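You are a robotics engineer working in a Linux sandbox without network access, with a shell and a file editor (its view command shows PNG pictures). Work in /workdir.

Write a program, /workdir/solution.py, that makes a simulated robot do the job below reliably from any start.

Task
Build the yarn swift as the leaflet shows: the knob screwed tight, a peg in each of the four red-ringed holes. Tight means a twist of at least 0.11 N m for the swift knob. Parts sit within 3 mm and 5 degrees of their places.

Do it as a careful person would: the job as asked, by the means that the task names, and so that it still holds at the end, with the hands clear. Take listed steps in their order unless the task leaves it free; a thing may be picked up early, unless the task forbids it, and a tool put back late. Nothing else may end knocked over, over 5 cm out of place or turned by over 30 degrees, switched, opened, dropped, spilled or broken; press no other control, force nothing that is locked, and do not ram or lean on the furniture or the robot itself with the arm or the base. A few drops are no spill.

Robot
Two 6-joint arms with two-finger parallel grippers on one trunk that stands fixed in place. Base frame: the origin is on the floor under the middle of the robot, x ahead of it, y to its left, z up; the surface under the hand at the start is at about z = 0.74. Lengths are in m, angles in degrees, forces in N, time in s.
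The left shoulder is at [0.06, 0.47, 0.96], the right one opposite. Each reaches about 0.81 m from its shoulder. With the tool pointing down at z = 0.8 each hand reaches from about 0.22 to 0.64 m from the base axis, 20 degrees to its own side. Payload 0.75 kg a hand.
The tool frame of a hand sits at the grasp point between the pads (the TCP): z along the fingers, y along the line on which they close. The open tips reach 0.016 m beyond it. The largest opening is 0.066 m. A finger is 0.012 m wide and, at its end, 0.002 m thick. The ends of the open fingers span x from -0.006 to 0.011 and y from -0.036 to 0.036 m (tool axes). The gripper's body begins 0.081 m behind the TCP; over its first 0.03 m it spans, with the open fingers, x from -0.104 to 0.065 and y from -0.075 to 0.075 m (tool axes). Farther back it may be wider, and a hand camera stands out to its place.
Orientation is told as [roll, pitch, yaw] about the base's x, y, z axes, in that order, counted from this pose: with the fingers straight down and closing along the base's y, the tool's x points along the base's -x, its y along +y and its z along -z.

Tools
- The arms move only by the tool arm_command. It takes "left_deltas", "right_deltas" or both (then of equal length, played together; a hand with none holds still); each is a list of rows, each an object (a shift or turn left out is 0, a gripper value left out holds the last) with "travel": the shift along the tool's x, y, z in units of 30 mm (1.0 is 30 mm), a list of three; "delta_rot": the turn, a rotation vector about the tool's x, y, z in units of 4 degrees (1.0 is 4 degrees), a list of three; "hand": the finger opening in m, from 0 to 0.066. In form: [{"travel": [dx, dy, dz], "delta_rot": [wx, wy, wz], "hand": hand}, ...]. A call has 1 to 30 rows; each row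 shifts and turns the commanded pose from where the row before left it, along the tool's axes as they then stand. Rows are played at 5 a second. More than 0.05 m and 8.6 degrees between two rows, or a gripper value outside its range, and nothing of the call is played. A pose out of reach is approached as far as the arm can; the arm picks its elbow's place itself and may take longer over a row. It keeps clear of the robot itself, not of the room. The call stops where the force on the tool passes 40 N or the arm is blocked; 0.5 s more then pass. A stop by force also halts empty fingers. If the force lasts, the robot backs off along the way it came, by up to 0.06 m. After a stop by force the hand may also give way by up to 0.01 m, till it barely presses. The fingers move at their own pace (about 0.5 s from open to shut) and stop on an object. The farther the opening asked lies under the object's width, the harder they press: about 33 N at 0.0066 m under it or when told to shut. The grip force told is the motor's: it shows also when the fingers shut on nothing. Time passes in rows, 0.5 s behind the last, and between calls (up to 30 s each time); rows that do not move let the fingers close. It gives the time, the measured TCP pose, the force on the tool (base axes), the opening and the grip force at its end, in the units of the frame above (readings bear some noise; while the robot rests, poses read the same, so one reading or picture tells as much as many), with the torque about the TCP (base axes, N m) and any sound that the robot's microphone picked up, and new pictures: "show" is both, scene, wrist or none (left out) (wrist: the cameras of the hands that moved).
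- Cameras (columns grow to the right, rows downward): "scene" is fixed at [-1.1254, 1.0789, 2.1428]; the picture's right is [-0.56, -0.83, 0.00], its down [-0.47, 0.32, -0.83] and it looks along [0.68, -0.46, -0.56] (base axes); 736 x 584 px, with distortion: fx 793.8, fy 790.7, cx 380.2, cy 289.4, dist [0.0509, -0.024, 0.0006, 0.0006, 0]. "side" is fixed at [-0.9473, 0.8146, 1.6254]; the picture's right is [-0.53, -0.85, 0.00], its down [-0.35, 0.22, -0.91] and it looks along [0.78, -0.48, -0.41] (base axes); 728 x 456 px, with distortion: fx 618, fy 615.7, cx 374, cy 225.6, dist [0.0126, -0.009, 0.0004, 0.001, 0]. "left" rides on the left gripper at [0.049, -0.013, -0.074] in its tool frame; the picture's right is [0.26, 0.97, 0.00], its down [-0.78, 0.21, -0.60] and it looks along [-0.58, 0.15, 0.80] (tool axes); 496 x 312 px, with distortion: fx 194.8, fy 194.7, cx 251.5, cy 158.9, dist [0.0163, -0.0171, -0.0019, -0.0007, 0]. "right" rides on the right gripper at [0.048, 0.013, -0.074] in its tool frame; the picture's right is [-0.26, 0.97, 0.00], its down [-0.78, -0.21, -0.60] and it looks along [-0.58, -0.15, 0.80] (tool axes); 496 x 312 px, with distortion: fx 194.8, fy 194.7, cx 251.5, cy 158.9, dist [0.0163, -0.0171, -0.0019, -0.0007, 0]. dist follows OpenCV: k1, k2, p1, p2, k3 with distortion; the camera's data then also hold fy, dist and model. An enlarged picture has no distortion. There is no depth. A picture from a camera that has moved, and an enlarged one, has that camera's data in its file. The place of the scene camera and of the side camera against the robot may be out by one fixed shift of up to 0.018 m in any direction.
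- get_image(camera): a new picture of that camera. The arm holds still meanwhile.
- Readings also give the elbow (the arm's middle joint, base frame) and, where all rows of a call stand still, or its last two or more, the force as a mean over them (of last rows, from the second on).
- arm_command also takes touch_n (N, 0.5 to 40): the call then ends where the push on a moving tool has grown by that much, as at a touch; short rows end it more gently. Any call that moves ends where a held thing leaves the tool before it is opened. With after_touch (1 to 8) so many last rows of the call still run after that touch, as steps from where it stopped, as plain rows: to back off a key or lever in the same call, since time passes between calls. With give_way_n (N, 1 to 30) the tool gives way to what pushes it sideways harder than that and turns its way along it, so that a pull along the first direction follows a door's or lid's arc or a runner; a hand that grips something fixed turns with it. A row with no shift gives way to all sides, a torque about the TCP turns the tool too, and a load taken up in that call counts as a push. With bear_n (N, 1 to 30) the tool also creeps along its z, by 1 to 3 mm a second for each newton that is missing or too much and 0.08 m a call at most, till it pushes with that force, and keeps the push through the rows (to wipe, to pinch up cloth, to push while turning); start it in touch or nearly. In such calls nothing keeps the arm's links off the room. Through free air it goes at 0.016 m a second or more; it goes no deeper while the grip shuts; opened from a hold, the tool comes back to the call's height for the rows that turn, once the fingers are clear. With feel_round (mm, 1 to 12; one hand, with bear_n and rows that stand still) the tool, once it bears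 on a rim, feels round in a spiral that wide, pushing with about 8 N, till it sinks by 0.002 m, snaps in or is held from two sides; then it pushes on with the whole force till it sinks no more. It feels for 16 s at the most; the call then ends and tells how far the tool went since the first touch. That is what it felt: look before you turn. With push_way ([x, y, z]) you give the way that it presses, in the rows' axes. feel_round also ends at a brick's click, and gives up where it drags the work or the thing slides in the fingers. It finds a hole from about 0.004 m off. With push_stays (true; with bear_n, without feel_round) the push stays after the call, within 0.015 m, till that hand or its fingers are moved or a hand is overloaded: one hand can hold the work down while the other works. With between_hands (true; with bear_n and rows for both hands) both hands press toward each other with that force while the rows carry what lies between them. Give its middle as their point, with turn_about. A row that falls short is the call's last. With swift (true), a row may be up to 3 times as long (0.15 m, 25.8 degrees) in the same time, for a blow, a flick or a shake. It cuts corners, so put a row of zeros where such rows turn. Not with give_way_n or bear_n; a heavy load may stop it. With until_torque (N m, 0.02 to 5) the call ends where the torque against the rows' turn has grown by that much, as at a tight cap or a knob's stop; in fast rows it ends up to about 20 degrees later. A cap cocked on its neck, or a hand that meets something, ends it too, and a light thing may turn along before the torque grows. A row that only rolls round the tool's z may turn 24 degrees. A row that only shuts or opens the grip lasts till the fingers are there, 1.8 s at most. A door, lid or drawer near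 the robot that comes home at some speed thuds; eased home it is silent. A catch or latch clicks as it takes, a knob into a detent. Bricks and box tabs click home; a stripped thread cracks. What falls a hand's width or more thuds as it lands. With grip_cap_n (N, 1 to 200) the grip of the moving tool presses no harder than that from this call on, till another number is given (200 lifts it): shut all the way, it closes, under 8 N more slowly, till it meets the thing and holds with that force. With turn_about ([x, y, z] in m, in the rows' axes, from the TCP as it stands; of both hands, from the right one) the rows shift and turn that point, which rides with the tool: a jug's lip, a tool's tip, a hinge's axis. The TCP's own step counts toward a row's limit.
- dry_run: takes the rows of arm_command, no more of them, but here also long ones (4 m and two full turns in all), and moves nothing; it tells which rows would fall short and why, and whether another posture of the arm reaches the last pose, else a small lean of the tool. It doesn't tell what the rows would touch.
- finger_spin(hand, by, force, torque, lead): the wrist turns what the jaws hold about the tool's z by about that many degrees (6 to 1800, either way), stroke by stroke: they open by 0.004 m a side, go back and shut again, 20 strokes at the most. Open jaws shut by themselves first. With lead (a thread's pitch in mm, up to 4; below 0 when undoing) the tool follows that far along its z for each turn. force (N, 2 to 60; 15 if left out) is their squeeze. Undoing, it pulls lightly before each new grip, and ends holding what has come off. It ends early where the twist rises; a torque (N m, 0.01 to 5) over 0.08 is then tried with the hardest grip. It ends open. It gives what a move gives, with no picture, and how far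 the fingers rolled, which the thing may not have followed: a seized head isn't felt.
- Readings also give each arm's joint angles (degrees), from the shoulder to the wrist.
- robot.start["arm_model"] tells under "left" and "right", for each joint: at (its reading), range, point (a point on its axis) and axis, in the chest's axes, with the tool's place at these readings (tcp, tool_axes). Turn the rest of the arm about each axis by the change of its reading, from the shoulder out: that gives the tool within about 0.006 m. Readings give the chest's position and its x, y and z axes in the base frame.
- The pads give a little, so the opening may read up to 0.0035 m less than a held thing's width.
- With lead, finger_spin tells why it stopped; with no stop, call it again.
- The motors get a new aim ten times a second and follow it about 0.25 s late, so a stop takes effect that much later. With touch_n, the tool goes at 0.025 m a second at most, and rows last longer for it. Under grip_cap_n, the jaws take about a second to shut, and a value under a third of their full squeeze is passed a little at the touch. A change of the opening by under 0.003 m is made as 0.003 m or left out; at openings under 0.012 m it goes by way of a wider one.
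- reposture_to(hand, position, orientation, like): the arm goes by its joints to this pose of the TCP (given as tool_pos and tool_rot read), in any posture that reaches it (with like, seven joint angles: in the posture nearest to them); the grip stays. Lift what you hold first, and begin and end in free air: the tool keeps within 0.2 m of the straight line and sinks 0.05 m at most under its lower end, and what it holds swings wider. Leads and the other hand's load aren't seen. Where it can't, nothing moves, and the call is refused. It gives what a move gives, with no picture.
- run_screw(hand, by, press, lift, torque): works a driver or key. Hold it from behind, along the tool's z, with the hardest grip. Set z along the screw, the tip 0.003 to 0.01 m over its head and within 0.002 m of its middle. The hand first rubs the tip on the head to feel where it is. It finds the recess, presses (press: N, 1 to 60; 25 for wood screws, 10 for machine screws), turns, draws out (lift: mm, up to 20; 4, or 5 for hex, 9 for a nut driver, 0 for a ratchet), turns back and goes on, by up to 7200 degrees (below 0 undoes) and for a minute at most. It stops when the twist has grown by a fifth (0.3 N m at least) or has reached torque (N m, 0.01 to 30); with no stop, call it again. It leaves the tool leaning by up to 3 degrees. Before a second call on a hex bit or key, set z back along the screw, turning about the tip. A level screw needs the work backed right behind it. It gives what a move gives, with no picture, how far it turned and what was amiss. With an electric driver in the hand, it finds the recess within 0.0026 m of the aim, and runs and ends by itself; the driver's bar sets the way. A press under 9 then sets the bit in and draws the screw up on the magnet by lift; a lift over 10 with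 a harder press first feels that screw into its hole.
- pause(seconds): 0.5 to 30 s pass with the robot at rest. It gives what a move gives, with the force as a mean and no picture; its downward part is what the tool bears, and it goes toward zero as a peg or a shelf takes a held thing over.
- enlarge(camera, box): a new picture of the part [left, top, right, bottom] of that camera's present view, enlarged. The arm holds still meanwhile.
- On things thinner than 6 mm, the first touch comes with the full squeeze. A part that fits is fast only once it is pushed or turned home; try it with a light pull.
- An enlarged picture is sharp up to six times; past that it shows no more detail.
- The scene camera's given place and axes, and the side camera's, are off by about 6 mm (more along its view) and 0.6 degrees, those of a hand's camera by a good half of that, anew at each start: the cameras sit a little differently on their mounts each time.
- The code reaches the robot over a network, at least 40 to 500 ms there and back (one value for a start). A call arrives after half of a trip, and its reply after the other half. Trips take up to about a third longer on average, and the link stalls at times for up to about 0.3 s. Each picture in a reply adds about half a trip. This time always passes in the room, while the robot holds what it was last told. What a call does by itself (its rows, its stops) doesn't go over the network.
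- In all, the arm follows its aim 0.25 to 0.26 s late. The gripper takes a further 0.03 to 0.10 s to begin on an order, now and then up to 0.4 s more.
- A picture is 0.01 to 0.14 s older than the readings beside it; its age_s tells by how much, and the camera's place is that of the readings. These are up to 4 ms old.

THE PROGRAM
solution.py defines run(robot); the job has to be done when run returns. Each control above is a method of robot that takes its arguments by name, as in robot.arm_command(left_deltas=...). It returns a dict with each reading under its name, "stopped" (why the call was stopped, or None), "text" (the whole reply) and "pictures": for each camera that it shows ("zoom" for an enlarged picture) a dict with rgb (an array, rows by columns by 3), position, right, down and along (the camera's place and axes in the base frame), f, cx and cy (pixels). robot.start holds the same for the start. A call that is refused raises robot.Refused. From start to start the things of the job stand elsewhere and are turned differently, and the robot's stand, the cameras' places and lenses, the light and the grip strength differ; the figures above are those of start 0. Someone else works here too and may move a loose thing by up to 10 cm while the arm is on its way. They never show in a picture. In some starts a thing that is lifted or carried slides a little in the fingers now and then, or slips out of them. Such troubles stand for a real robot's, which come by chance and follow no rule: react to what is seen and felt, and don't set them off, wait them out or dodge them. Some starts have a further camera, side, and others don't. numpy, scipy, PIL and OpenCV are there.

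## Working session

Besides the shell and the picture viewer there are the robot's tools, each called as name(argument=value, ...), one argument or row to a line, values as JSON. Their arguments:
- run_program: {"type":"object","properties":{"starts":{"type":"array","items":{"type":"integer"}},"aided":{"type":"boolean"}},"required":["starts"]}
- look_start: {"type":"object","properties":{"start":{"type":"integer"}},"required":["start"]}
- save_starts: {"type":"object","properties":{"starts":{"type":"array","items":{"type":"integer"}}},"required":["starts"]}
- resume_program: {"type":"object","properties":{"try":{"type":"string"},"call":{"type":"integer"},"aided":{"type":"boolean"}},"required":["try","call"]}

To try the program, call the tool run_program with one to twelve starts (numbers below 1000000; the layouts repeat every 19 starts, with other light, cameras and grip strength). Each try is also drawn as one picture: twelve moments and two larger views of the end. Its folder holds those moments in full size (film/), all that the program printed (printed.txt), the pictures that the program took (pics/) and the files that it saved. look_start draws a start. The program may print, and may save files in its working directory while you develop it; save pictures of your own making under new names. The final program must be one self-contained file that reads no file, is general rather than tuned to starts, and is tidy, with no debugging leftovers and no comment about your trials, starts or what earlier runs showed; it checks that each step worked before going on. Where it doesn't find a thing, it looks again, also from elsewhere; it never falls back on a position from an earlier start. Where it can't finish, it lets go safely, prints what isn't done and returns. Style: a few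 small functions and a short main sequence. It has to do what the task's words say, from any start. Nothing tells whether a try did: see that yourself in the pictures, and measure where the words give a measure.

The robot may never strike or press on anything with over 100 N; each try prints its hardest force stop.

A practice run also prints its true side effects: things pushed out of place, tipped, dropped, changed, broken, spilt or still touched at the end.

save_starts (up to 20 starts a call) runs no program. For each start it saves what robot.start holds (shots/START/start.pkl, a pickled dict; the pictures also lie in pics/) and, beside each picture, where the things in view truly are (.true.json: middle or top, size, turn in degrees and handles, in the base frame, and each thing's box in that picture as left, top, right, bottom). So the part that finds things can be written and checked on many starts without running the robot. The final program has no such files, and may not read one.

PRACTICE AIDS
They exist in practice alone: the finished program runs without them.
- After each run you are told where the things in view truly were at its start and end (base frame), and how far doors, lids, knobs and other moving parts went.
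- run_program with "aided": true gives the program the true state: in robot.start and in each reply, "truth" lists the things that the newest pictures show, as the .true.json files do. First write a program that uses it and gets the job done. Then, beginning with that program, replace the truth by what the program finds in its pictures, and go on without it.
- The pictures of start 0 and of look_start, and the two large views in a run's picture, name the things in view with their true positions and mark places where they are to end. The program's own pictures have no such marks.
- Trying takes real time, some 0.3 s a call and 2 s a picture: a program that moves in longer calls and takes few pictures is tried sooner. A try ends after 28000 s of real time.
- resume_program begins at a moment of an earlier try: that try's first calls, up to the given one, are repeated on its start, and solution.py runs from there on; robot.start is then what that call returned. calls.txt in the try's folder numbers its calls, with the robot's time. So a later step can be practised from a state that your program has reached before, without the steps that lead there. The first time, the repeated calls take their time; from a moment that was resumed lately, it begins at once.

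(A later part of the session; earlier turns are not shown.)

run_program(
  starts=[99,98,100,103,105,107],
)

```text
start 99: the program ran to its end; ended at 2227 s after 1385 calls; force stops 0; side effects: none; picture: runs/054_start99/film.png
truly, at the start (base frame, m): swift foot middle [0.53, 0.079, 0.775], turned 148.0 degrees; bearing collar middle [0.58, -0.159, 0.75], turned 157.0 degrees; pale swift arm middle [0.595, 0.382, 0.754], turned -1.0 degrees; dark swift arm middle [0.596, 0.448, 0.754], turned -1.0 degrees; yarn peg middle [0.425, -0.327, 0.803], turned -91.0 degrees; yarn peg middle [0.485, -0.329, 0.803], turned -91.0 degrees; yarn peg middle [0.545, -0.33, 0.803], turned -91.0 degrees; yarn peg middle [0.605, -0.331, 0.803], turned -91.0 degrees; swift knob middle [0.559, -0.239, 0.757], turned 164.0 degrees; peg tray middle [0.516, -0.294, 0.752], turned -91.0 degrees
truly, at the end (base frame, m): swift foot middle [0.421, -0.025, 0.775], turned 41.0 degrees; bearing collar middle [0.421, -0.025, 0.772], turned -124.0 degrees; pale swift arm middle [0.42, -0.024, 0.79], turned -51.0 degrees; dark swift arm middle [0.42, -0.024, 0.79], turned -140.0 degrees; yarn peg middle [0.515, -0.141, 0.837], turned -18.0 degrees; yarn peg middle [0.536, 0.071, 0.837], turned 73.0 degrees; yarn peg middle [0.326, 0.092, 0.837], turned 163.0 degrees; yarn peg middle [0.305, -0.12, 0.837], turned -136.0 degrees; swift knob middle [0.421, -0.025, 0.811], turned 9.0 degrees; pink napkin middle [0.455, 0.781, 0.76], its own corners [[0.452, 0.769, 0.74], [0.441, 0.727, 0.741], [0.515, 0.724, 0.741], [0.478, 0.856, 0.741]], 20% lying open; long tray middle [0.596, 0.415, 0.745], turned -91.0 degrees; peg tray middle [0.526, -0.293, 0.752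], turned -91.0 degrees
Trouble: the collar is not where it was.
Trouble: faked.
Trouble: faked.
Trouble: faked.
Trouble: faked.

start 98: the program ran to its end; ended at 2005 s after 1256 calls; force stops 0; side effects: none; picture: runs/054_start98/film.png
truly, at the start (base frame, m): swift foot middle [0.477, 0.052, 0.775], turned 68.0 degrees; bearing collar middle [0.489, -0.165, 0.75], turned 176.0 degrees; pale swift arm middle [0.533, 0.367, 0.754], turned 1.0 degrees; dark swift arm middle [0.532, 0.433, 0.754], turned 1.0 degrees; yarn peg middle [0.366, -0.358, 0.803], turned -85.0 degrees; yarn peg middle [0.426, -0.353, 0.803], turned -85.0 degrees; yarn peg middle [0.486, -0.348, 0.803], turned -85.0 degrees; yarn peg middle [0.545, -0.343, 0.803], turned -85.0 degrees; swift knob middle [0.463, -0.288, 0.757], turned -100.0 degrees; peg tray middle [0.453, -0.316, 0.752], turned -85.0 degrees
truly, at the end (base frame, m): swift foot middle [0.424, -0.03, 0.775], turned 34.0 degrees; bearing collar middle [0.425, -0.03, 0.772], turned -24.0 degrees; pale swift arm middle [0.425, -0.03, 0.79], turned 33.0 degrees; dark swift arm middle [0.425, -0.03, 0.79], turned -58.0 degrees; yarn peg middle [0.505, -0.156, 0.837], turned -24.0 degrees; yarn peg middle [0.551, 0.051, 0.837], turned 70.0 degrees; yarn peg middle [0.345, 0.097, 0.837], turned 156.0 degrees; yarn peg middle [0.299, -0.111, 0.837], turned -136.0 degrees; swift knob middle [0.424, -0.03, 0.811], turned 19.0 degrees; pink napkin middle [0.405, 0.781, 0.76], its own corners [[0.402, 0.769, 0.74], [0.391, 0.727, 0.741], [0.465, 0.724, 0.741], [0.428, 0.856, 0.741]], 20% lying open; peg tray middle [0.458, -0.318, 0.752], turned -84.0 degrees; long tray middle [0.533, 0.4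, 0.745], turned -89.0 degrees; yellow napkin middle [0.595, 0.738, 0.754], its own corners [[0.655, 0.829, 0.752], [0.606, 0.774, 0.741], [0.524, 0.628, 0.742], [0.568, 0.803, 0.741]], 29% lying open
Trouble: faked.
Trouble: faked.
Trouble: faked.
Trouble: faked.

start 100: the program ran to its end; ended at 2304 s after 1225 calls; force stops 0; side effects: none; picture: runs/054_start100/film.png
truly, at the start (base frame, m): swift foot middle [0.555, 0.07, 0.775], turned 28.0 degrees; bearing collar middle [0.571, -0.178, 0.75], turned 149.0 degrees; pale swift arm middle [0.598, 0.345, 0.754], turned 0.0 degrees; dark swift arm middle [0.598, 0.411, 0.754], turned 0.0 degrees; yarn peg middle [0.421, -0.393, 0.803], turned -82.0 degrees; yarn peg middle [0.48, -0.385, 0.803], turned -82.0 degrees; yarn peg middle [0.54, -0.377, 0.803], turned -82.0 degrees; yarn peg middle [0.599, -0.369, 0.803], turned -82.0 degrees; swift knob middle [0.479, -0.176, 0.751], turned 71.0 degrees; peg tray middle [0.505, -0.346, 0.752], turned -82.0 degrees
truly, at the end (base frame, m): swift foot middle [0.423, -0.034, 0.775], turned 37.0 degrees; bearing collar middle [0.423, -0.033, 0.772], turned -81.0 degrees; pale swift arm middle [0.423, -0.033, 0.79], turned 37.0 degrees; dark swift arm middle [0.423, -0.033, 0.79], turned -53.0 degrees; yarn peg middle [0.514, -0.153, 0.837], turned -19.0 degrees; yarn peg middle [0.542, 0.057, 0.837], turned 71.0 degrees; yarn peg middle [0.332, 0.086, 0.837], turned 161.0 degrees; yarn peg middle [0.303, -0.124, 0.837], turned -132.0 degrees; swift knob middle [0.423, -0.034, 0.811], turned 71.0 degrees; pink napkin middle [0.455, 0.781, 0.76], its own corners [[0.452, 0.769, 0.74], [0.441, 0.727, 0.741], [0.515, 0.724,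 0.741], [0.478, 0.856, 0.741]], 20% lying open; peg tray middle [0.51, -0.346, 0.752], turned -82.0 degrees; long tray middle [0.598, 0.378, 0.745], turned -90.0 degrees
Trouble: faked.
Trouble: faked.
Trouble: faked.
Trouble: faked.

start 103: the program ran to its end; ended at 2742 s after 1371 calls; force stops 0; side effects: none; picture: runs/054_start103/film.png
truly, at the start (base frame, m): swift foot middle [0.383, 0.044, 0.775], turned -79.0 degrees; bearing collar middle [0.432, -0.414, 0.756], turned -145.0 degrees; pale swift arm middle [0.495, 0.274, 0.754], turned 0.0 degrees; dark swift arm middle [0.495, 0.34, 0.754], turned 0.0 degrees; yarn peg middle [0.339, -0.483, 0.803], turned -84.0 degrees; yarn peg middle [0.399, -0.477, 0.803], turned -84.0 degrees; yarn peg middle [0.458, -0.472, 0.803], turned -84.0 degrees; yarn peg middle [0.518, -0.466, 0.803], turned -84.0 degrees; swift knob middle [0.475, -0.304, 0.751], turned -76.0 degrees; peg tray middle [0.425, -0.44, 0.752], turned -84.0 degrees; long tray middle [0.495, 0.307, 0.745], turned -90.0 degrees
truly, at the end (base frame, m): swift foot middle [0.415, -0.033, 0.775], turned -22.0 degrees; bearing collar middle [0.415, -0.033, 0.772], turned 144.0 degrees; pale swift arm middle [0.414, -0.033, 0.79], turned 66.0 degrees; dark swift arm middle [0.415, -0.033, 0.79], turned -24.0 degrees; yarn peg middle [0.552, -0.094, 0.837], turned 11.0 degrees; yarn peg middle [0.476, 0.104, 0.837], turned 99.0 degrees; yarn peg middle [0.277, 0.029, 0.837], turned -171.0 degrees; yarn peg middle [0.353, -0.169, 0.837], turned -123.0 degrees; swift knob middle [0.415, -0.033, 0.811], turned -35.0 degrees; pink napkin middle [0.355, 0.681, 0.76], its own corners [[0.352, 0.669, 0.74],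 [0.341, 0.628, 0.741], [0.415, 0.624, 0.741], [0.378, 0.756, 0.741]], 20% lying open; peg tray middle [0.432, -0.441, 0.752], turned -84.0 degrees; yellow napkin middle [0.544, 0.638, 0.754], its own corners [[0.605, 0.729, 0.752], [0.556, 0.674, 0.741], [0.474, 0.529, 0.742], [0.518, 0.703, 0.741]], 29% lying open; long tray middle [0.495, 0.307, 0.745], turned -90.0 degrees
Trouble: faked.
Trouble: faked.
Trouble: faked.
Trouble: faked.

start 105: the program ran to its end; ended at 2213 s after 1276 calls; force stops 0; side effects: none; picture: runs/054_start105/film.png
truly, at the start (base frame, m): swift foot middle [0.383, 0.112, 0.775], turned 100.0 degrees; bearing collar middle [0.331, -0.275, 0.756], turned 14.0 degrees; pale swift arm middle [0.434, 0.374, 0.754], turned -8.0 degrees; dark swift arm middle [0.443, 0.439, 0.754], turned -8.0 degrees; yarn peg middle [0.274, -0.366, 0.803], turned -96.0 degrees; yarn peg middle [0.334, -0.371, 0.803], turned -96.0 degrees; yarn peg middle [0.394, -0.377, 0.803], turned -96.0 degrees; yarn peg middle [0.454, -0.383, 0.803], turned -96.0 degrees; swift knob middle [0.341, -0.184, 0.751], turned 42.0 degrees; peg tray middle [0.367, -0.34, 0.752], turned -96.0 degrees
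truly, at the end (base frame, m): swift foot middle [0.425, -0.028, 0.775], turned -101.0 degrees; bearing collar middle [0.425, -0.027, 0.772], turned -2.0 degrees; pale swift arm middle [0.425, -0.027, 0.79], turned -101.0 degrees; dark swift arm middle [0.425, -0.028, 0.79], turned 169.0 degrees; yarn peg middle [0.572, -0.056, 0.837], turned 31.0 degrees; yarn peg middle [0.453, 0.12, 0.837], turned 113.0 degrees; yarn peg middle [0.278, 0.001, 0.837], turned -158.0 degrees; yarn peg middle [0.397, -0.175, 0.837], turned -112.0 degrees; swift knob middle [0.425, -0.028, 0.811], turned -109.0 degrees; peg tray middle [0.364, -0.338, 0.752], turned -96.0 degrees; long tray middle [0.438, 0.406, 0.745], turned -98.0 degrees; pink napkin middle [0.305, 0.781, 0.76], its own corners [[0.302, 0.769, 0.74], [0.291, 0.728, 0.741], [0.365, 0.724, 0.741], [0.328, 0.856, 0.741]], 20% lying open; yellow napkin middle [0.495, 0.738, 0.754], its own corners [[0.555, 0.829, 0.752], [0.506, 0.774, 0.741], [0.424, 0.628, 0.742], [0.468, 0.803, 0.741]], 29% lying open
Trouble: faked.
Trouble: faked.
Trouble: faked.
Trouble: faked.

start 107: the program ran to its end; ended at 2618 s after 1349 calls; force stops 0; side effects: none; picture: runs/054_start107/film.png
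truly, at the start (base frame, m): swift foot middle [0.424, -0.012, 0.775], turned -54.0 degrees; bearing collar middle [0.415, -0.248, 0.75], turned -120.0 degrees; pale swift arm middle [0.484, 0.352, 0.754], turned 6.0 degrees; dark swift arm middle [0.478, 0.418, 0.754], turned 6.0 degrees; yarn peg middle [0.32, -0.425, 0.803], turned -94.0 degrees; yarn peg middle [0.379, -0.429, 0.803], turned -94.0 degrees; yarn peg middle [0.439, -0.433, 0.803], turned -94.0 degrees; yarn peg middle [0.499, -0.437, 0.803], turned -94.0 degrees; swift knob middle [0.325, -0.346, 0.757], turned -66.0 degrees; peg tray middle [0.412, -0.396, 0.752], turned -94.0 degrees
truly, at the end (base frame, m): swift foot middle [0.416, -0.026, 0.775], turned -159.0 degrees; bearing collar middle [0.417, -0.026, 0.772], turned -23.0 degrees; pale swift arm middle [0.417, -0.026, 0.79], turned -65.0 degrees; dark swift arm middle [0.417, -0.026, 0.79], turned -155.0 degrees; yarn peg middle [0.48, -0.162, 0.837], turned -32.0 degrees; yarn peg middle [0.552, 0.038, 0.837], turned 56.0 degrees; yarn peg middle [0.353, 0.111, 0.837], turned 147.0 degrees; yarn peg middle [0.281, -0.09, 0.837], turned -145.0 degrees; swift knob middle [0.416, -0.026, 0.811], turned 167.0 degrees; pink napkin middle [0.355, 0.731, 0.76], its own corners [[0.352, 0.719, 0.74], [0.341, 0.678, 0.741], [0.415, 0.674, 0.741], [0.378, 0.806, 0.741]], 20% lying open; peg tray middle [0.416, -0.398, 0.752], turned -93.0 degrees; long tray middle [0.481, 0.385, 0.745], turned -84.0 degrees; yellow napkin middle [0.545, 0.688, 0.754], its own corners [[0.605, 0.779, 0.752], [0.556, 0.724, 0.741], [0.474, 0.578, 0.742], [0.518, 0.753, 0.741]], 29% lying open
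Trouble: faked.
Trouble: faked.
Trouble: faked.
Trouble: faked.
```

```bash
cd /workdir; grep -h "RACK LEFT" runs/054_*/log.txt | awk '{printf "%s/%s ", $3,$4}'; echo; cp dev/core.py dev/core_v12.py; cp dev/main.py dev/main_v12.py; cat dev/core.py dev/main.py > solution.py; python3 -m pyflakes solution.py 2>&1 | head; awk 'length>120' solution.py; grep -n "open(\|log(\|pickle\|truth\|print" solution.py; timeout 500 python3 dev/mock3.py 0 17 | grep -v slow; wc -l solution.py
```

```text
-0.0/4 0.3/4 0.4/4 0.5/4 -0.2/4 -0.1/4 0.5/4 -1.1/4 2.7/4 2.4/4 2.7/4 2.2/4 1.3/4 10.5/4 0.7/4 0.7/4 1.0/4 -0.6/4 -1.7/4 -0.4/4 -1.1/4 -1.0/4 0.2/4 0.3/4 -0.4/4 
python3.13: No module named pyflakes
226:        r, g, b = np.moveaxis(np.log((cv2.GaussianBlur(self.rgb, (0, 0), 0.8) + 2.0) / self.bench), 2, 0)
263:        image, best = self.tinted(shape.tint) if by_colour else np.log(self.rgb + 10.0), (-1.0, None)
285:        colour = np.log(self.sample(self.rgb, strips).mean(axis=2) + 10)
1121:                print(f'Trouble: {trouble}.')
1136:            print('Not done:', ', '.join(name for name, *_ in steps[k:]))
0 ok 719 calls 14.1 s
17 ok 718 calls 14.6 s
1140 solution.py
```

run_program(
  starts=[108,109,110,111,112,113,114,115,116,117,118,119],
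)

```text
start 108: the program ran to its end; ended at 1491 s after 880 calls; force stops 0; side effects: none; picture: runs/055_start108/film.png
truly, at the start (base frame, m): swift foot middle [0.387, 0.078, 0.775], turned 103.0 degrees; bearing collar middle [0.29, -0.231, 0.75], turned 61.0 degrees; pale swift arm middle [0.445, 0.336, 0.754], turned 4.0 degrees; dark swift arm middle [0.441, 0.402, 0.754], turned 4.0 degrees; yarn peg middle [0.287, -0.44, 0.803], turned -84.0 degrees; yarn peg middle [0.346, -0.434, 0.803], turned -84.0 degrees; yarn peg middle [0.406, -0.427, 0.803], turned -84.0 degrees; yarn peg middle [0.466, -0.421, 0.803], turned -84.0 degrees; swift knob middle [0.39, -0.223, 0.751], turned 71.0 degrees; peg tray middle [0.373, -0.396, 0.752], turned -84.0 degrees; long tray middle [0.443, 0.369, 0.745], turned -86.0 degrees; leaflet middle [0.763, -0.062, 0.873], turned -108.0 degrees
truly, at the end (base frame, m): swift foot middle [0.418, -0.029, 0.775], turned 123.0 degrees; bearing collar middle [0.419, -0.029, 0.772], turned -107.0 degrees; pale swift arm middle [0.418, -0.028, 0.79], turned 33.0 degrees; dark swift arm middle [0.418, -0.028, 0.79], turned -57.0 degrees; yarn peg middle [0.5, -0.155, 0.837], turned -24.0 degrees; yarn peg middle [0.544, 0.054, 0.837], turned 67.0 degrees; yarn peg middle [0.338, 0.098, 0.837], turned 157.0 degrees; yarn peg middle [0.293, -0.111, 0.837], turned -154.0 degrees; swift knob middle [0.418, -0.029, 0.811], turned 64.0 degrees; peg tray middle [0.374, -0.395, 0.752], turned -84.0 degrees; pink napkin middle [0.305, 0.731, 0.76], its own corners [[0.302, 0.719, 0.74], [0.291, 0.678, 0.741], [0.365, 0.674, 0.741], [0.328, 0.806, 0.741]], 20% lying open; long tray middle [0.443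, 0.369, 0.745], turned -86.0 degrees; yellow napkin middle [0.495, 0.688, 0.754], its own corners [[0.555, 0.779, 0.752], [0.506, 0.724, 0.741], [0.424, 0.578, 0.742], [0.468, 0.753, 0.741]], 29% lying open

start 109: the program ran to its end; ended at 1536 s after 846 calls; force stops 0; side effects: none; picture: runs/055_start109/film.png
truly, at the start (base frame, m): swift foot middle [0.501, 0.08, 0.775], turned 167.0 degrees; bearing collar middle [0.451, -0.319, 0.756], turned 63.0 degrees; pale swift arm middle [0.57, 0.406, 0.754], turned -12.0 degrees; dark swift arm middle [0.583, 0.47, 0.754], turned -12.0 degrees; yarn peg middle [0.436, -0.396, 0.803], turned -86.0 degrees; yarn peg middle [0.496, -0.392, 0.803], turned -86.0 degrees; yarn peg middle [0.556, -0.388, 0.803], turned -86.0 degrees; yarn peg middle [0.615, -0.384, 0.803], turned -86.0 degrees; swift knob middle [0.515, -0.333, 0.757], turned -149.0 degrees; peg tray middle [0.523, -0.355, 0.752], turned -86.0 degrees
truly, at the end (base frame, m): swift foot middle [0.416, -0.029, 0.775], turned 103.0 degrees; bearing collar middle [0.417, -0.029, 0.772], turned -48.0 degrees; pale swift arm middle [0.416, -0.028, 0.79], turned 13.0 degrees; dark swift arm middle [0.416, -0.028, 0.79], turned -76.0 degrees; yarn peg middle [0.454, -0.174, 0.837], turned -41.0 degrees; yarn peg middle [0.562, 0.006, 0.837], turned 49.0 degrees; yarn peg middle [0.379, 0.117, 0.837], turned 138.0 degrees; yarn peg middle [0.27, -0.062, 0.837], turned -156.0 degrees; swift knob middle [0.416, -0.029, 0.811], turned -82.0 degrees; pink napkin middle [0.455, 0.781, 0.76], its own corners [[0.452, 0.769, 0.74], [0.441, 0.727, 0.741], [0.515, 0.724, 0.741], [0.478, 0.856, 0.741]], 20% lying open; peg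 tray middle [0.525, -0.356, 0.752], turned -86.0 degrees; long tray middle [0.577, 0.438, 0.745], turned -102.0 degrees
Trouble: the sightings of the foot do not agree.

start 110: the program ran to its end; ended at 1508 s after 898 calls; force stops 0; side effects: none; picture: runs/055_start110/film.png
truly, at the start (base frame, m): swift foot middle [0.521, 0.031, 0.775], turned 170.0 degrees; bearing collar middle [0.395, -0.243, 0.75], turned 74.0 degrees; pale swift arm middle [0.521, 0.35, 0.754], turned -2.0 degrees; dark swift arm middle [0.524, 0.416, 0.754], turned -2.0 degrees; yarn peg middle [0.372, -0.431, 0.803], turned -90.0 degrees; yarn peg middle [0.432, -0.431, 0.803], turned -90.0 degrees; yarn peg middle [0.492, -0.431, 0.803], turned -90.0 degrees; yarn peg middle [0.552, -0.431, 0.803], turned -90.0 degrees; swift knob middle [0.452, -0.251, 0.751], turned 66.0 degrees; peg tray middle [0.461, -0.396, 0.752], turned -90.0 degrees; long tray middle [0.522, 0.383, 0.745], turned -92.0 degrees
truly, at the end (base frame, m): swift foot middle [0.416, -0.028, 0.775], turned 135.0 degrees; bearing collar middle [0.417, -0.027, 0.772], turned -154.0 degrees; pale swift arm middle [0.416, -0.027, 0.79], turned 44.0 degrees; dark swift arm middle [0.416, -0.027, 0.79], turned -45.0 degrees; yarn peg middle [0.523, -0.133, 0.837], turned -7.0 degrees; yarn peg middle [0.524, 0.077, 0.837], turned 80.0 degrees; yarn peg middle [0.309, 0.078, 0.837], turned 169.0 degrees; yarn peg middle [0.308, -0.132, 0.837], turned -135.0 degrees; swift knob middle [0.416, -0.028, 0.811], turned 91.0 degrees; pink napkin middle [0.405, 0.731, 0.76], its own corners [[0.402, 0.719, 0.74], [0.391, 0.678, 0.741], [0.465, 0.674, 0.741], [0.428, 0.806, 0.741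]], 20% lying open; peg tray middle [0.466, -0.396, 0.752], turned -89.0 degrees; long tray middle [0.522, 0.382, 0.745], turned -92.0 degrees; yellow napkin middle [0.594, 0.688, 0.754], its own corners [[0.655, 0.779, 0.752], [0.606, 0.724, 0.741], [0.524, 0.579, 0.742], [0.568, 0.753, 0.741]], 29% lying open
Trouble: the collar is not where it was.

start 111: the program ran to its end; ended at 1456 s after 887 calls; force stops 0; side effects: none; picture: runs/055_start111/film.png
truly, at the start (base frame, m): swift foot middle [0.49, 0.005, 0.775], turned 92.0 degrees; bearing collar middle [0.481, -0.32, 0.756], turned 113.0 degrees; pale swift arm middle [0.55, 0.309, 0.754], turned 5.0 degrees; dark swift arm middle [0.544, 0.374, 0.754], turned 5.0 degrees; yarn peg middle [0.395, -0.412, 0.803], turned -93.0 degrees; yarn peg middle [0.455, -0.415, 0.803], turned -93.0 degrees; yarn peg middle [0.515, -0.418, 0.803], turned -93.0 degrees; yarn peg middle [0.575, -0.42, 0.803], turned -93.0 degrees; swift knob middle [0.368, -0.222, 0.751], turned -80.0 degrees; peg tray middle [0.486, -0.381, 0.752], turned -93.0 degrees; long tray middle [0.547, 0.342, 0.745], turned -85.0 degrees
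truly, at the end (base frame, m): swift foot middle [0.421, -0.03, 0.775], turned 53.0 degrees; bearing collar middle [0.421, -0.029, 0.772], turned -146.0 degrees; pale swift arm middle [0.421, -0.029, 0.79], turned 51.0 degrees; dark swift arm middle [0.421, -0.029, 0.79], turned -38.0 degrees; yarn peg middle [0.539, -0.122, 0.837], turned -5.0 degrees; yarn peg middle [0.516, 0.087, 0.837], turned 85.0 degrees; yarn peg middle [0.303, 0.064, 0.837], turned 178.0 degrees; yarn peg middle [0.326, -0.145, 0.837], turned -126.0 degrees; swift knob middle [0.421, -0.03, 0.811], turned -74.0 degrees; pink napkin middle [0.405, 0.731, 0.76], its own corners [[0.402, 0.719, 0.74], [0.391, 0.678, 0.741], [0.465, 0.674, 0.741], [0.428, 0.806, 0.741]], 20% lying open; peg tray middle [0.485, -0.381, 0.752], turned -93.0 degrees; yellow napkin middle [0.594, 0.688, 0.754], its own corners [[0.655, 0.779, 0.752], [0.606, 0.724, 0.741], [0.524, 0.579, 0.742], [0.568, 0.753, 0.741]], 29% lying open; long tray middle [0.547, 0.342, 0.745], turned -85.0 degrees
Trouble: the foot has gone out of sight.

start 112: the program ran to its end; ended at 1582 s after 823 calls; force stops 0; side effects: none; picture: runs/055_start112/film.png
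truly, at the start (base frame, m): swift foot middle [0.467, -0.003, 0.775], turned 86.0 degrees; bearing collar middle [0.446, -0.324, 0.756], turned 29.0 degrees; pale swift arm middle [0.497, 0.376, 0.754], turned 10.0 degrees; dark swift arm middle [0.486, 0.441, 0.754], turned 10.0 degrees; yarn peg middle [0.33, -0.389, 0.803], turned -81.0 degrees; yarn peg middle [0.389, -0.379, 0.803], turned -81.0 degrees; yarn peg middle [0.449, -0.369, 0.803], turned -81.0 degrees; yarn peg middle [0.508, -0.359, 0.803], turned -81.0 degrees; swift knob middle [0.303, -0.317, 0.757], turned 26.0 degrees; peg tray middle [0.413, -0.339, 0.752], turned -81.0 degrees
truly, at the end (base frame, m): swift foot middle [0.417, -0.028, 0.775], turned 25.0 degrees; bearing collar middle [0.418, -0.028, 0.772], turned -41.0 degrees; pale swift arm middle [0.417, -0.028, 0.79], turned 27.0 degrees; dark swift arm middle [0.417, -0.027, 0.79], turned -62.0 degrees; yarn peg middle [0.487, -0.16, 0.837], turned -29.0 degrees; yarn peg middle [0.55, 0.041, 0.837], turned 61.0 degrees; yarn peg middle [0.348, 0.105, 0.837], turned 151.0 degrees; yarn peg middle [0.283, -0.096, 0.837], turned -160.0 degrees; swift knob middle [0.417, -0.028, 0.811], turned 35.0 degrees; pink napkin middle [0.355, 0.781, 0.76], its own corners [[0.352, 0.769, 0.74], [0.341, 0.728, 0.741], [0.415, 0.724, 0.741], [0.378, 0.856, 0.741]], 20% lying open; peg tray middle [0.415, -0.339, 0.752], turned -80.0 degrees; long tray middle [0.492, 0.408, 0.745], turned -80.0 degrees; yellow napkin middle [0.544, 0.738, 0.754], its own corners [[0.605, 0.829, 0.752], [0.556, 0.774, 0.741], [0.474, 0.629, 0.742], [0.518, 0.803, 0.741]], 29% lying open

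start 113: the program ran to its end; ended at 1602 s after 837 calls; force stops 0; side effects: none; picture: runs/055_start113/film.png
truly, at the start (base frame, m): swift foot middle [0.41, 0.1, 0.775], turned 33.0 degrees; bearing collar middle [0.408, -0.169, 0.75], turned -8.0 degrees; pale swift arm middle [0.431, 0.375, 0.754], turned 2.0 degrees; dark swift arm middle [0.429, 0.441, 0.754], turned 2.0 degrees; yarn peg middle [0.276, -0.372, 0.803], turned -83.0 degrees; yarn peg middle [0.335, -0.364, 0.803], turned -83.0 degrees; yarn peg middle [0.395, -0.356, 0.803], turned -83.0 degrees; yarn peg middle [0.454, -0.348, 0.803], turned -83.0 degrees; swift knob middle [0.338, -0.283, 0.757], turned 125.0 degrees; peg tray middle [0.36, -0.325, 0.752], turned -83.0 degrees
truly, at the end (base frame, m): swift foot middle [0.425, -0.028, 0.775], turned -52.0 degrees; bearing collar middle [0.425, -0.027, 0.772], turned 61.0 degrees; pale swift arm middle [0.425, -0.027, 0.79], turned -53.0 degrees; dark swift arm middle [0.425, -0.027, 0.79], turned -143.0 degrees; yarn peg middle [0.515, -0.147, 0.837], turned -19.0 degrees; yarn peg middle [0.544, 0.063, 0.837], turned 71.0 degrees; yarn peg middle [0.334, 0.093, 0.837], turned 164.0 degrees; yarn peg middle [0.305, -0.118, 0.837], turned 161.0 degrees; swift knob middle [0.425, -0.028, 0.811], turned 125.0 degrees; long tray middle [0.43, 0.408, 0.745], turned -88.0 degrees; peg tray middle [0.36, -0.324, 0.752], turned -83.0 degrees; yellow napkin middle [0.494, 0.738, 0.754], its own corners [[0.555, 0.829, 0.752], [0.506, 0.774, 0.741], [0.424, 0.629, 0.742], [0.468, 0.803, 0.741]], 29% lying open

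start 114: the program ran to its end; ended at 1373 s after 834 calls; force stops 0; side effects: none; picture: runs/055_start114/film.png
truly, at the start (base frame, m): swift foot middle [0.417, 0.089, 0.775], turned -92.0 degrees; bearing collar middle [0.508, -0.151, 0.75], turned -64.0 degrees; pale swift arm middle [0.531, 0.39, 0.754], turned 10.0 degrees; dark swift arm middle [0.52, 0.455, 0.754], turned 10.0 degrees; yarn peg middle [0.381, -0.359, 0.803], turned -86.0 degrees; yarn peg middle [0.441, -0.355, 0.803], turned -86.0 degrees; yarn peg middle [0.501, -0.351, 0.803], turned -86.0 degrees; yarn peg middle [0.561, -0.347, 0.803], turned -86.0 degrees; swift knob middle [0.408, -0.162, 0.751], turned 153.0 degrees; peg tray middle [0.469, -0.318, 0.752], turned -86.0 degrees
truly, at the end (base frame, m): swift foot middle [0.422, -0.033, 0.775], turned -139.0 degrees; bearing collar middle [0.422, -0.032, 0.772], turned 92.0 degrees; pale swift arm middle [0.422, -0.032, 0.79], turned 41.0 degrees; dark swift arm middle [0.422, -0.032, 0.79], turned -47.0 degrees; yarn peg middle [0.524, -0.142, 0.837], turned -15.0 degrees; yarn peg middle [0.534, 0.067, 0.837], turned 75.0 degrees; yarn peg middle [0.32, 0.078, 0.837], turned 168.0 degrees; yarn peg middle [0.309, -0.131, 0.837], turned -138.0 degrees; swift knob middle [0.422, -0.033, 0.811], turned -173.0 degrees; pink napkin middle [0.405, 0.781, 0.76], its own corners [[0.402, 0.769, 0.74], [0.391, 0.727, 0.741], [0.465, 0.724, 0.741], [0.428, 0.856, 0.741]], 20% lying open; long tray middle [0.525, 0.423, 0.745], turned -80.0 degrees; peg tray middle [0.47, -0.318, 0.752], turned -86.0 degrees; yellow napkin middle [0.595, 0.738, 0.754], its own corners [[0.655, 0.829, 0.752], [0.606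, 0.774, 0.741], [0.524, 0.628, 0.742], [0.568, 0.803, 0.741]], 29% lying open

start 115: the program ran to its end; ended at 1320 s after 809 calls; force stops 0; side effects: none; picture: runs/055_start115/film.png
truly, at the start (base frame, m): swift foot middle [0.507, 0.117, 0.775], turned -79.0 degrees; bearing collar middle [0.531, -0.304, 0.756], turned -66.0 degrees; pale swift arm middle [0.551, 0.409, 0.754], turned 6.0 degrees; dark swift arm middle [0.545, 0.475, 0.754], turned 6.0 degrees; yarn peg middle [0.392, -0.366, 0.803], turned -86.0 degrees; yarn peg middle [0.452, -0.361, 0.803], turned -86.0 degrees; yarn peg middle [0.511, -0.357, 0.803], turned -86.0 degrees; yarn peg middle [0.571, -0.353, 0.803], turned -86.0 degrees; swift knob middle [0.529, -0.174, 0.751], turned 52.0 degrees; peg tray middle [0.479, -0.324, 0.752], turned -86.0 degrees
truly, at the end (base frame, m): swift foot middle [0.415, -0.032, 0.775], turned -40.0 degrees; bearing collar middle [0.415, -0.032, 0.772], turned -159.0 degrees; pale swift arm middle [0.415, -0.032, 0.79], turned 49.0 degrees; dark swift arm middle [0.415, -0.032, 0.79], turned -41.0 degrees; yarn peg middle [0.528, -0.13, 0.837], turned -6.0 degrees; yarn peg middle [0.513, 0.082, 0.837], turned 87.0 degrees; yarn peg middle [0.301, 0.066, 0.837], turned 173.0 degrees; yarn peg middle [0.317, -0.146, 0.837], turned -119.0 degrees; swift knob middle [0.415, -0.032, 0.811], turned 64.0 degrees; pink napkin middle [0.405, 0.781, 0.76], its own corners [[0.402, 0.769, 0.74], [0.391, 0.727, 0.741], [0.465, 0.724, 0.741], [0.428, 0.856, 0.741]], 20% lying open; long tray middle [0.548, 0.444, 0.745], turned -84.0 degrees; peg tray middle [0.48, -0.324, 0.752], turned -86.0 degrees; yellow napkin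 middle [0.595, 0.738, 0.754], its own corners [[0.655, 0.829, 0.752], [0.606, 0.774, 0.741], [0.524, 0.628, 0.742], [0.568, 0.803, 0.741]], 29% lying open

start 116: the program ran to its end; ended at 1597 s after 948 calls; force stops 0; side effects: none; picture: runs/055_start116/film.png
truly, at the start (base frame, m): swift foot middle [0.507, 0.006, 0.775], turned -70.0 degrees; bearing collar middle [0.513, -0.29, 0.75], turned 127.0 degrees; pale swift arm middle [0.589, 0.271, 0.754], turned -5.0 degrees; dark swift arm middle [0.594, 0.336, 0.754], turned -5.0 degrees; yarn peg middle [0.437, -0.478, 0.803], turned -82.0 degrees; yarn peg middle [0.497, -0.47, 0.803], turned -82.0 degrees; yarn peg middle [0.556, -0.461, 0.803], turned -82.0 degrees; yarn peg middle [0.615, -0.452, 0.803], turned -82.0 degrees; swift knob middle [0.446, -0.288, 0.751], turned -78.0 degrees; peg tray middle [0.521, -0.431, 0.752], turned -82.0 degrees; long tray middle [0.592, 0.304, 0.745], turned -95.0 degrees
truly, at the end (base frame, m): swift foot middle [0.426, -0.031, 0.775], turned -52.0 degrees; bearing collar middle [0.426, -0.03, 0.772], turned -77.0 degrees; pale swift arm middle [0.426, -0.031, 0.79], turned 38.0 degrees; dark swift arm middle [0.426, -0.03, 0.79], turned -52.0 degrees; yarn peg middle [0.519, -0.148, 0.837], turned -18.0 degrees; yarn peg middle [0.544, 0.062, 0.837], turned 74.0 degrees; yarn peg middle [0.333, 0.088, 0.837], turned 162.0 degrees; yarn peg middle [0.307, -0.123, 0.837], turned -137.0 degrees; swift knob middle [0.426, -0.031, 0.811], turned -55.0 degrees; pink napkin middle [0.455, 0.681, 0.76], its own corners [[0.452, 0.669, 0.74], [0.441, 0.628, 0.741], [0.515, 0.624, 0.741], [0.478, 0.756, 0.741]], 20% lying open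; peg tray middle [0.52, -0.431, 0.752], turned -82.0 degrees; yellow napkin middle [0.644, 0.638, 0.754], its own corners [[0.705, 0.729, 0.752], [0.656, 0.674, 0.741], [0.574, 0.529, 0.742], [0.618, 0.703, 0.741]], 29% lying open

start 117: the program ran to its end; ended at 1342 s after 827 calls; force stops 0; side effects: none; picture: runs/055_start117/film.png
truly, at the start (base frame, m): swift foot middle [0.477, 0.052, 0.775], turned 68.0 degrees; bearing collar middle [0.489, -0.165, 0.75], turned 176.0 degrees; pale swift arm middle [0.533, 0.367, 0.754], turned 1.0 degrees; dark swift arm middle [0.532, 0.433, 0.754], turned 1.0 degrees; yarn peg middle [0.366, -0.358, 0.803], turned -85.0 degrees; yarn peg middle [0.426, -0.353, 0.803], turned -85.0 degrees; yarn peg middle [0.486, -0.348, 0.803], turned -85.0 degrees; yarn peg middle [0.545, -0.343, 0.803], turned -85.0 degrees; swift knob middle [0.463, -0.288, 0.757], turned -100.0 degrees; peg tray middle [0.453, -0.316, 0.752], turned -85.0 degrees
truly, at the end (base frame, m): swift foot middle [0.421, -0.033, 0.775], turned 9.0 degrees; bearing collar middle [0.421, -0.033, 0.772], turned -32.0 degrees; pale swift arm middle [0.421, -0.033, 0.79], turned 10.0 degrees; dark swift arm middle [0.421, -0.033, 0.79], turned -79.0 degrees; yarn peg middle [0.449, -0.18, 0.837], turned -46.0 degrees; yarn peg middle [0.568, -0.008, 0.837], turned 43.0 degrees; yarn peg middle [0.392, 0.115, 0.837], turned 134.0 degrees; yarn peg middle [0.273, -0.057, 0.837], turned -163.0 degrees; swift knob middle [0.421, -0.033, 0.811], turned -15.0 degrees; peg tray middle [0.456, -0.317, 0.752], turned -85.0 degrees; long tray middle [0.533, 0.4, 0.745], turned -89.0 degrees; yellow napkin middle [0.595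, 0.738, 0.754], its own corners [[0.655, 0.829, 0.752], [0.606, 0.774, 0.741], [0.524, 0.628, 0.742], [0.568, 0.803, 0.741]], 29% lying open

start 118: the program ran to its end; ended at 1474 s after 847 calls; force stops 0; side effects: none; picture: runs/055_start118/film.png
truly, at the start (base frame, m): swift foot middle [0.53, 0.079, 0.775], turned 148.0 degrees; bearing collar middle [0.58, -0.159, 0.75], turned 157.0 degrees; pale swift arm middle [0.595, 0.382, 0.754], turned -1.0 degrees; dark swift arm middle [0.596, 0.448, 0.754], turned -1.0 degrees; yarn peg middle [0.425, -0.327, 0.803], turned -91.0 degrees; yarn peg middle [0.485, -0.329, 0.803], turned -91.0 degrees; yarn peg middle [0.545, -0.33, 0.803], turned -91.0 degrees; yarn peg middle [0.605, -0.331, 0.803], turned -91.0 degrees; swift knob middle [0.559, -0.239, 0.757], turned 164.0 degrees; peg tray middle [0.516, -0.294, 0.752], turned -91.0 degrees
truly, at the end (base frame, m): swift foot middle [0.42, -0.027, 0.775], turned 125.0 degrees; bearing collar middle [0.42, -0.026, 0.772], turned -4.0 degrees; pale swift arm middle [0.419, -0.027, 0.79], turned 35.0 degrees; dark swift arm middle [0.419, -0.027, 0.79], turned -55.0 degrees; yarn peg middle [0.505, -0.15, 0.837], turned -22.0 degrees; yarn peg middle [0.542, 0.06, 0.837], turned 69.0 degrees; yarn peg middle [0.334, 0.097, 0.837], turned 158.0 degrees; yarn peg middle [0.297, -0.113, 0.837], turned -145.0 degrees; swift knob middle [0.42, -0.027, 0.811], turned 109.0 degrees; pink napkin middle [0.455, 0.781, 0.76], its own corners [[0.452, 0.769, 0.74], [0.441, 0.727, 0.741], [0.515, 0.724, 0.741], [0.478, 0.856, 0.741]], 20% lying open; long tray middle [0.596, 0.415, 0.745], turned -91.0 degrees; peg tray middle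 [0.517, -0.293, 0.752], turned -91.0 degrees
Trouble: the sightings of the foot do not agree.
Trouble: the sightings of the foot do not agree.

start 119: the program ran to its end; ended at 1401 s after 882 calls; force stops 0; side effects: none; picture: runs/055_start119/film.png
truly, at the start (base frame, m): swift foot middle [0.555, 0.07, 0.775], turned 28.0 degrees; bearing collar middle [0.571, -0.178, 0.75], turned 149.0 degrees; pale swift arm middle [0.598, 0.345, 0.754], turned 0.0 degrees; dark swift arm middle [0.598, 0.411, 0.754], turned 0.0 degrees; yarn peg middle [0.421, -0.393, 0.803], turned -82.0 degrees; yarn peg middle [0.48, -0.385, 0.803], turned -82.0 degrees; yarn peg middle [0.54, -0.377, 0.803], turned -82.0 degrees; yarn peg middle [0.599, -0.369, 0.803], turned -82.0 degrees; swift knob middle [0.479, -0.176, 0.751], turned 71.0 degrees; peg tray middle [0.505, -0.346, 0.752], turned -82.0 degrees
truly, at the end (base frame, m): swift foot middle [0.423, -0.029, 0.775], turned -98.0 degrees; bearing collar middle [0.423, -0.029, 0.772], turned 163.0 degrees; pale swift arm middle [0.423, -0.029, 0.79], turned -97.0 degrees; dark swift arm middle [0.422, -0.029, 0.79], turned 172.0 degrees; yarn peg middle [0.571, -0.049, 0.837], turned 26.0 degrees; yarn peg middle [0.44, 0.12, 0.837], turned 116.0 degrees; yarn peg middle [0.274, -0.009, 0.837], turned -151.0 degrees; yarn peg middle [0.405, -0.178, 0.837], turned -96.0 degrees; swift knob middle [0.423, -0.029, 0.811], turned -62.0 degrees; pink napkin middle [0.455, 0.781, 0.76], its own corners [[0.452, 0.769, 0.74], [0.441, 0.728, 0.741], [0.515, 0.724, 0.741], [0.478, 0.856, 0.741]], 20% lying open; peg tray middle [0.507, -0.346, 0.752], turned -82.0 degrees; long tray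 middle [0.598, 0.378, 0.745], turned -90.0 degrees
Trouble: the fingers have missed.
```

View /workdir/runs/055_start118/film.png

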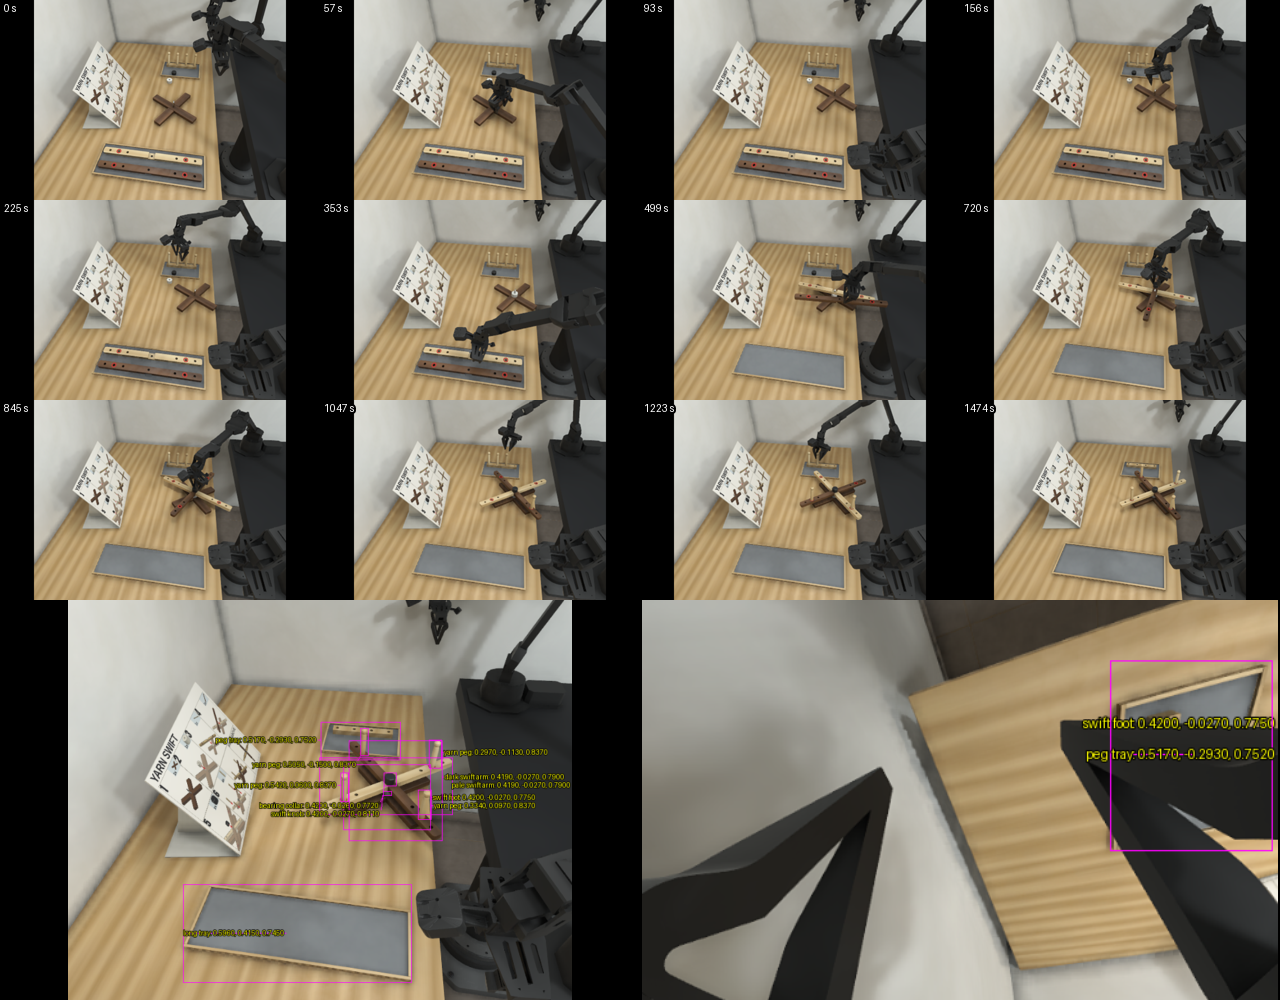

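```bash
cd /workdir; ls runs/055_start118 runs/055_start118/film; head -c 900 runs/055_start118/calls.txt; echo; grep -n -i "torque" runs/055_start118/calls.txt | tail -3 | cut -c1-300
```

```text
runs/055_start118:
calls.txt
film
film.png
pics
printed.txt
solution.py

runs/055_start118/film:
00_0s.png
01_57s.png
02_93s.png
03_156s.png
04_225s.png
05_353s.png
06_499s.png
07_720s.png
08_845s.png
09_1047s.png
10_1223s.png
11_1474s.png
1 2.0 s reposture_to
2 4.3 s reposture_to
3 5.1 s reposture_to
4 10.8 s arm_command
5 11.0 s get_image
6 14.3 s arm_command
7 14.4 s get_image
8 18.3 s arm_command
9 18.4 s get_image
10 22.7 s arm_command
11 22.9 s get_image
12 28.1 s arm_command
13 28.3 s get_image
14 32.2 s arm_command
15 32.4 s get_image
16 36.6 s arm_command
17 36.8 s get_image
18 41.7 s arm_command
19 41.8 s get_image
20 46.4 s arm_command
21 46.6 s get_image
22 51.8 s arm_command
23 53.1 s arm_command
24 54.4 s arm_command
25 55.7 s arm_command
26 56.9 s arm_command
27 58.2 s arm_command
28 59.5 s arm_command
29 60.8 s arm_command
30 62.0 s arm_command
31 63.3 s arm_command
32 64.6 s arm_command
33 65.9 s arm_command
34 67.2 s arm_command
35 68.5 s arm_command
36 69.7 s arm_command
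37 71.0 s arm_command
38 76.1 s arm_command
39 77.8 s arm_command
40 79.1 s arm_command
41 80.4 s arm_command
42 81.7 s arm_command
43 
```

```bash
cd /workdir; for s in 118 109 111; do echo == $s; grep -n "reposture\|get_image" runs/055_start$s/calls.txt | awk '{printf "%s", ($4=="get_image")?"i":" R("$2") "}' | cut -c1-330; echo; done; ls runs/055_start118/pics | head -8; cat runs/055_start118/pics/$(ls runs/055_start118/pics | grep json | sed -n 6p) | head -c 700; ls shots | head -30 | tr '\n' ' '
```

```text
== 118
 R(2.0)  R(4.3)  R(5.1) iiiiiiiiii R(92.1)  R(93.0) iiiiii R(128.9)  R(129.8) iiiiii R(165.5)  R(166.4) iiiiiiiiiiiiiiiii R(313.5)  R(314.4) iiiiiii R(438.4) iiiiiii R(566.6)  R(567.5) i R(638.1) iiiiiiiiiii R(854.2) iiiiiiii R(982.6) iiiiiiii R(1137.2) iiiiiiii R(1288.0) iiiiiiii R(1451.2) iiiii R(1473.6) 

== 109
 R(2.0)  R(4.4)  R(5.3) iiii R(33.1)  R(34.0) iiiiiiiiii R(124.2)  R(125.2) iiiiiiiiiiiiiiii R(281.7)  R(282.6) iiiiiii R(397.1) iiiiiiii R(530.0)  R(531.0) i R(611.6) iiiiiiii R(855.8) iiiiiiii R(1011.3) iiiiiiii R(1180.6) iiiiiiii R(1345.5) iiiiiiii R(1511.2) iiiii R(1535.5) 

== 111
 R(1.6)  R(3.8)  R(4.6) iiiiiiiii R(48.5)  R(49.3) iiiiiiiiii R(138.4)  R(139.1) iiiiiiiiiiiiiiii R(290.5)  R(291.2) iiiiiii R(402.3) iiiiiii R(533.5)  R(534.3) i R(601.2) iiiiiiiiiiiiiii R(875.3) iiiiiiii R(1001.3) iiiiiiii R(1145.6) iiiiiiii R(1290.4) iiiiiiii R(1434.9) iiiii R(1455.5) 

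000_left.json
000_left.png
000_right.json
000_right.png
000_scene.json
000_scene.png
000_side.json
000_side.png
{"position": [0.4352, 0.1156, 0.9684], "right": [0.4481, 0.8913, 0.0701], "down": [0.6531, -0.3798, 0.6551], "along": [0.6105, -0.2477, -0.7522], "f": 194.8, "cx": 251.5, "cy": 158.9, "fy": 194.7, "dist": [0.0163, -0.0171, -0.0019, -0.0007, 0], "model": "radial", "age_s": 0.073}0 1 10 11 12 13 14 15 16 17 18 2 3 4 5 6 7 77 8 80 82 87 9 94 
```

save_starts(
  starts=[118,109,111],
)

```text
shots/118: start.pkl, pics/000_scene.true.json, pics/000_right.true.json, pics/000_left.true.json, pics/000_side.true.json
shots/109: start.pkl, pics/000_scene.true.json, pics/000_right.true.json, pics/000_left.true.json, pics/000_side.true.json
shots/111: start.pkl, pics/000_scene.true.json, pics/000_right.true.json, pics/000_left.true.json, pics/000_side.true.json
```

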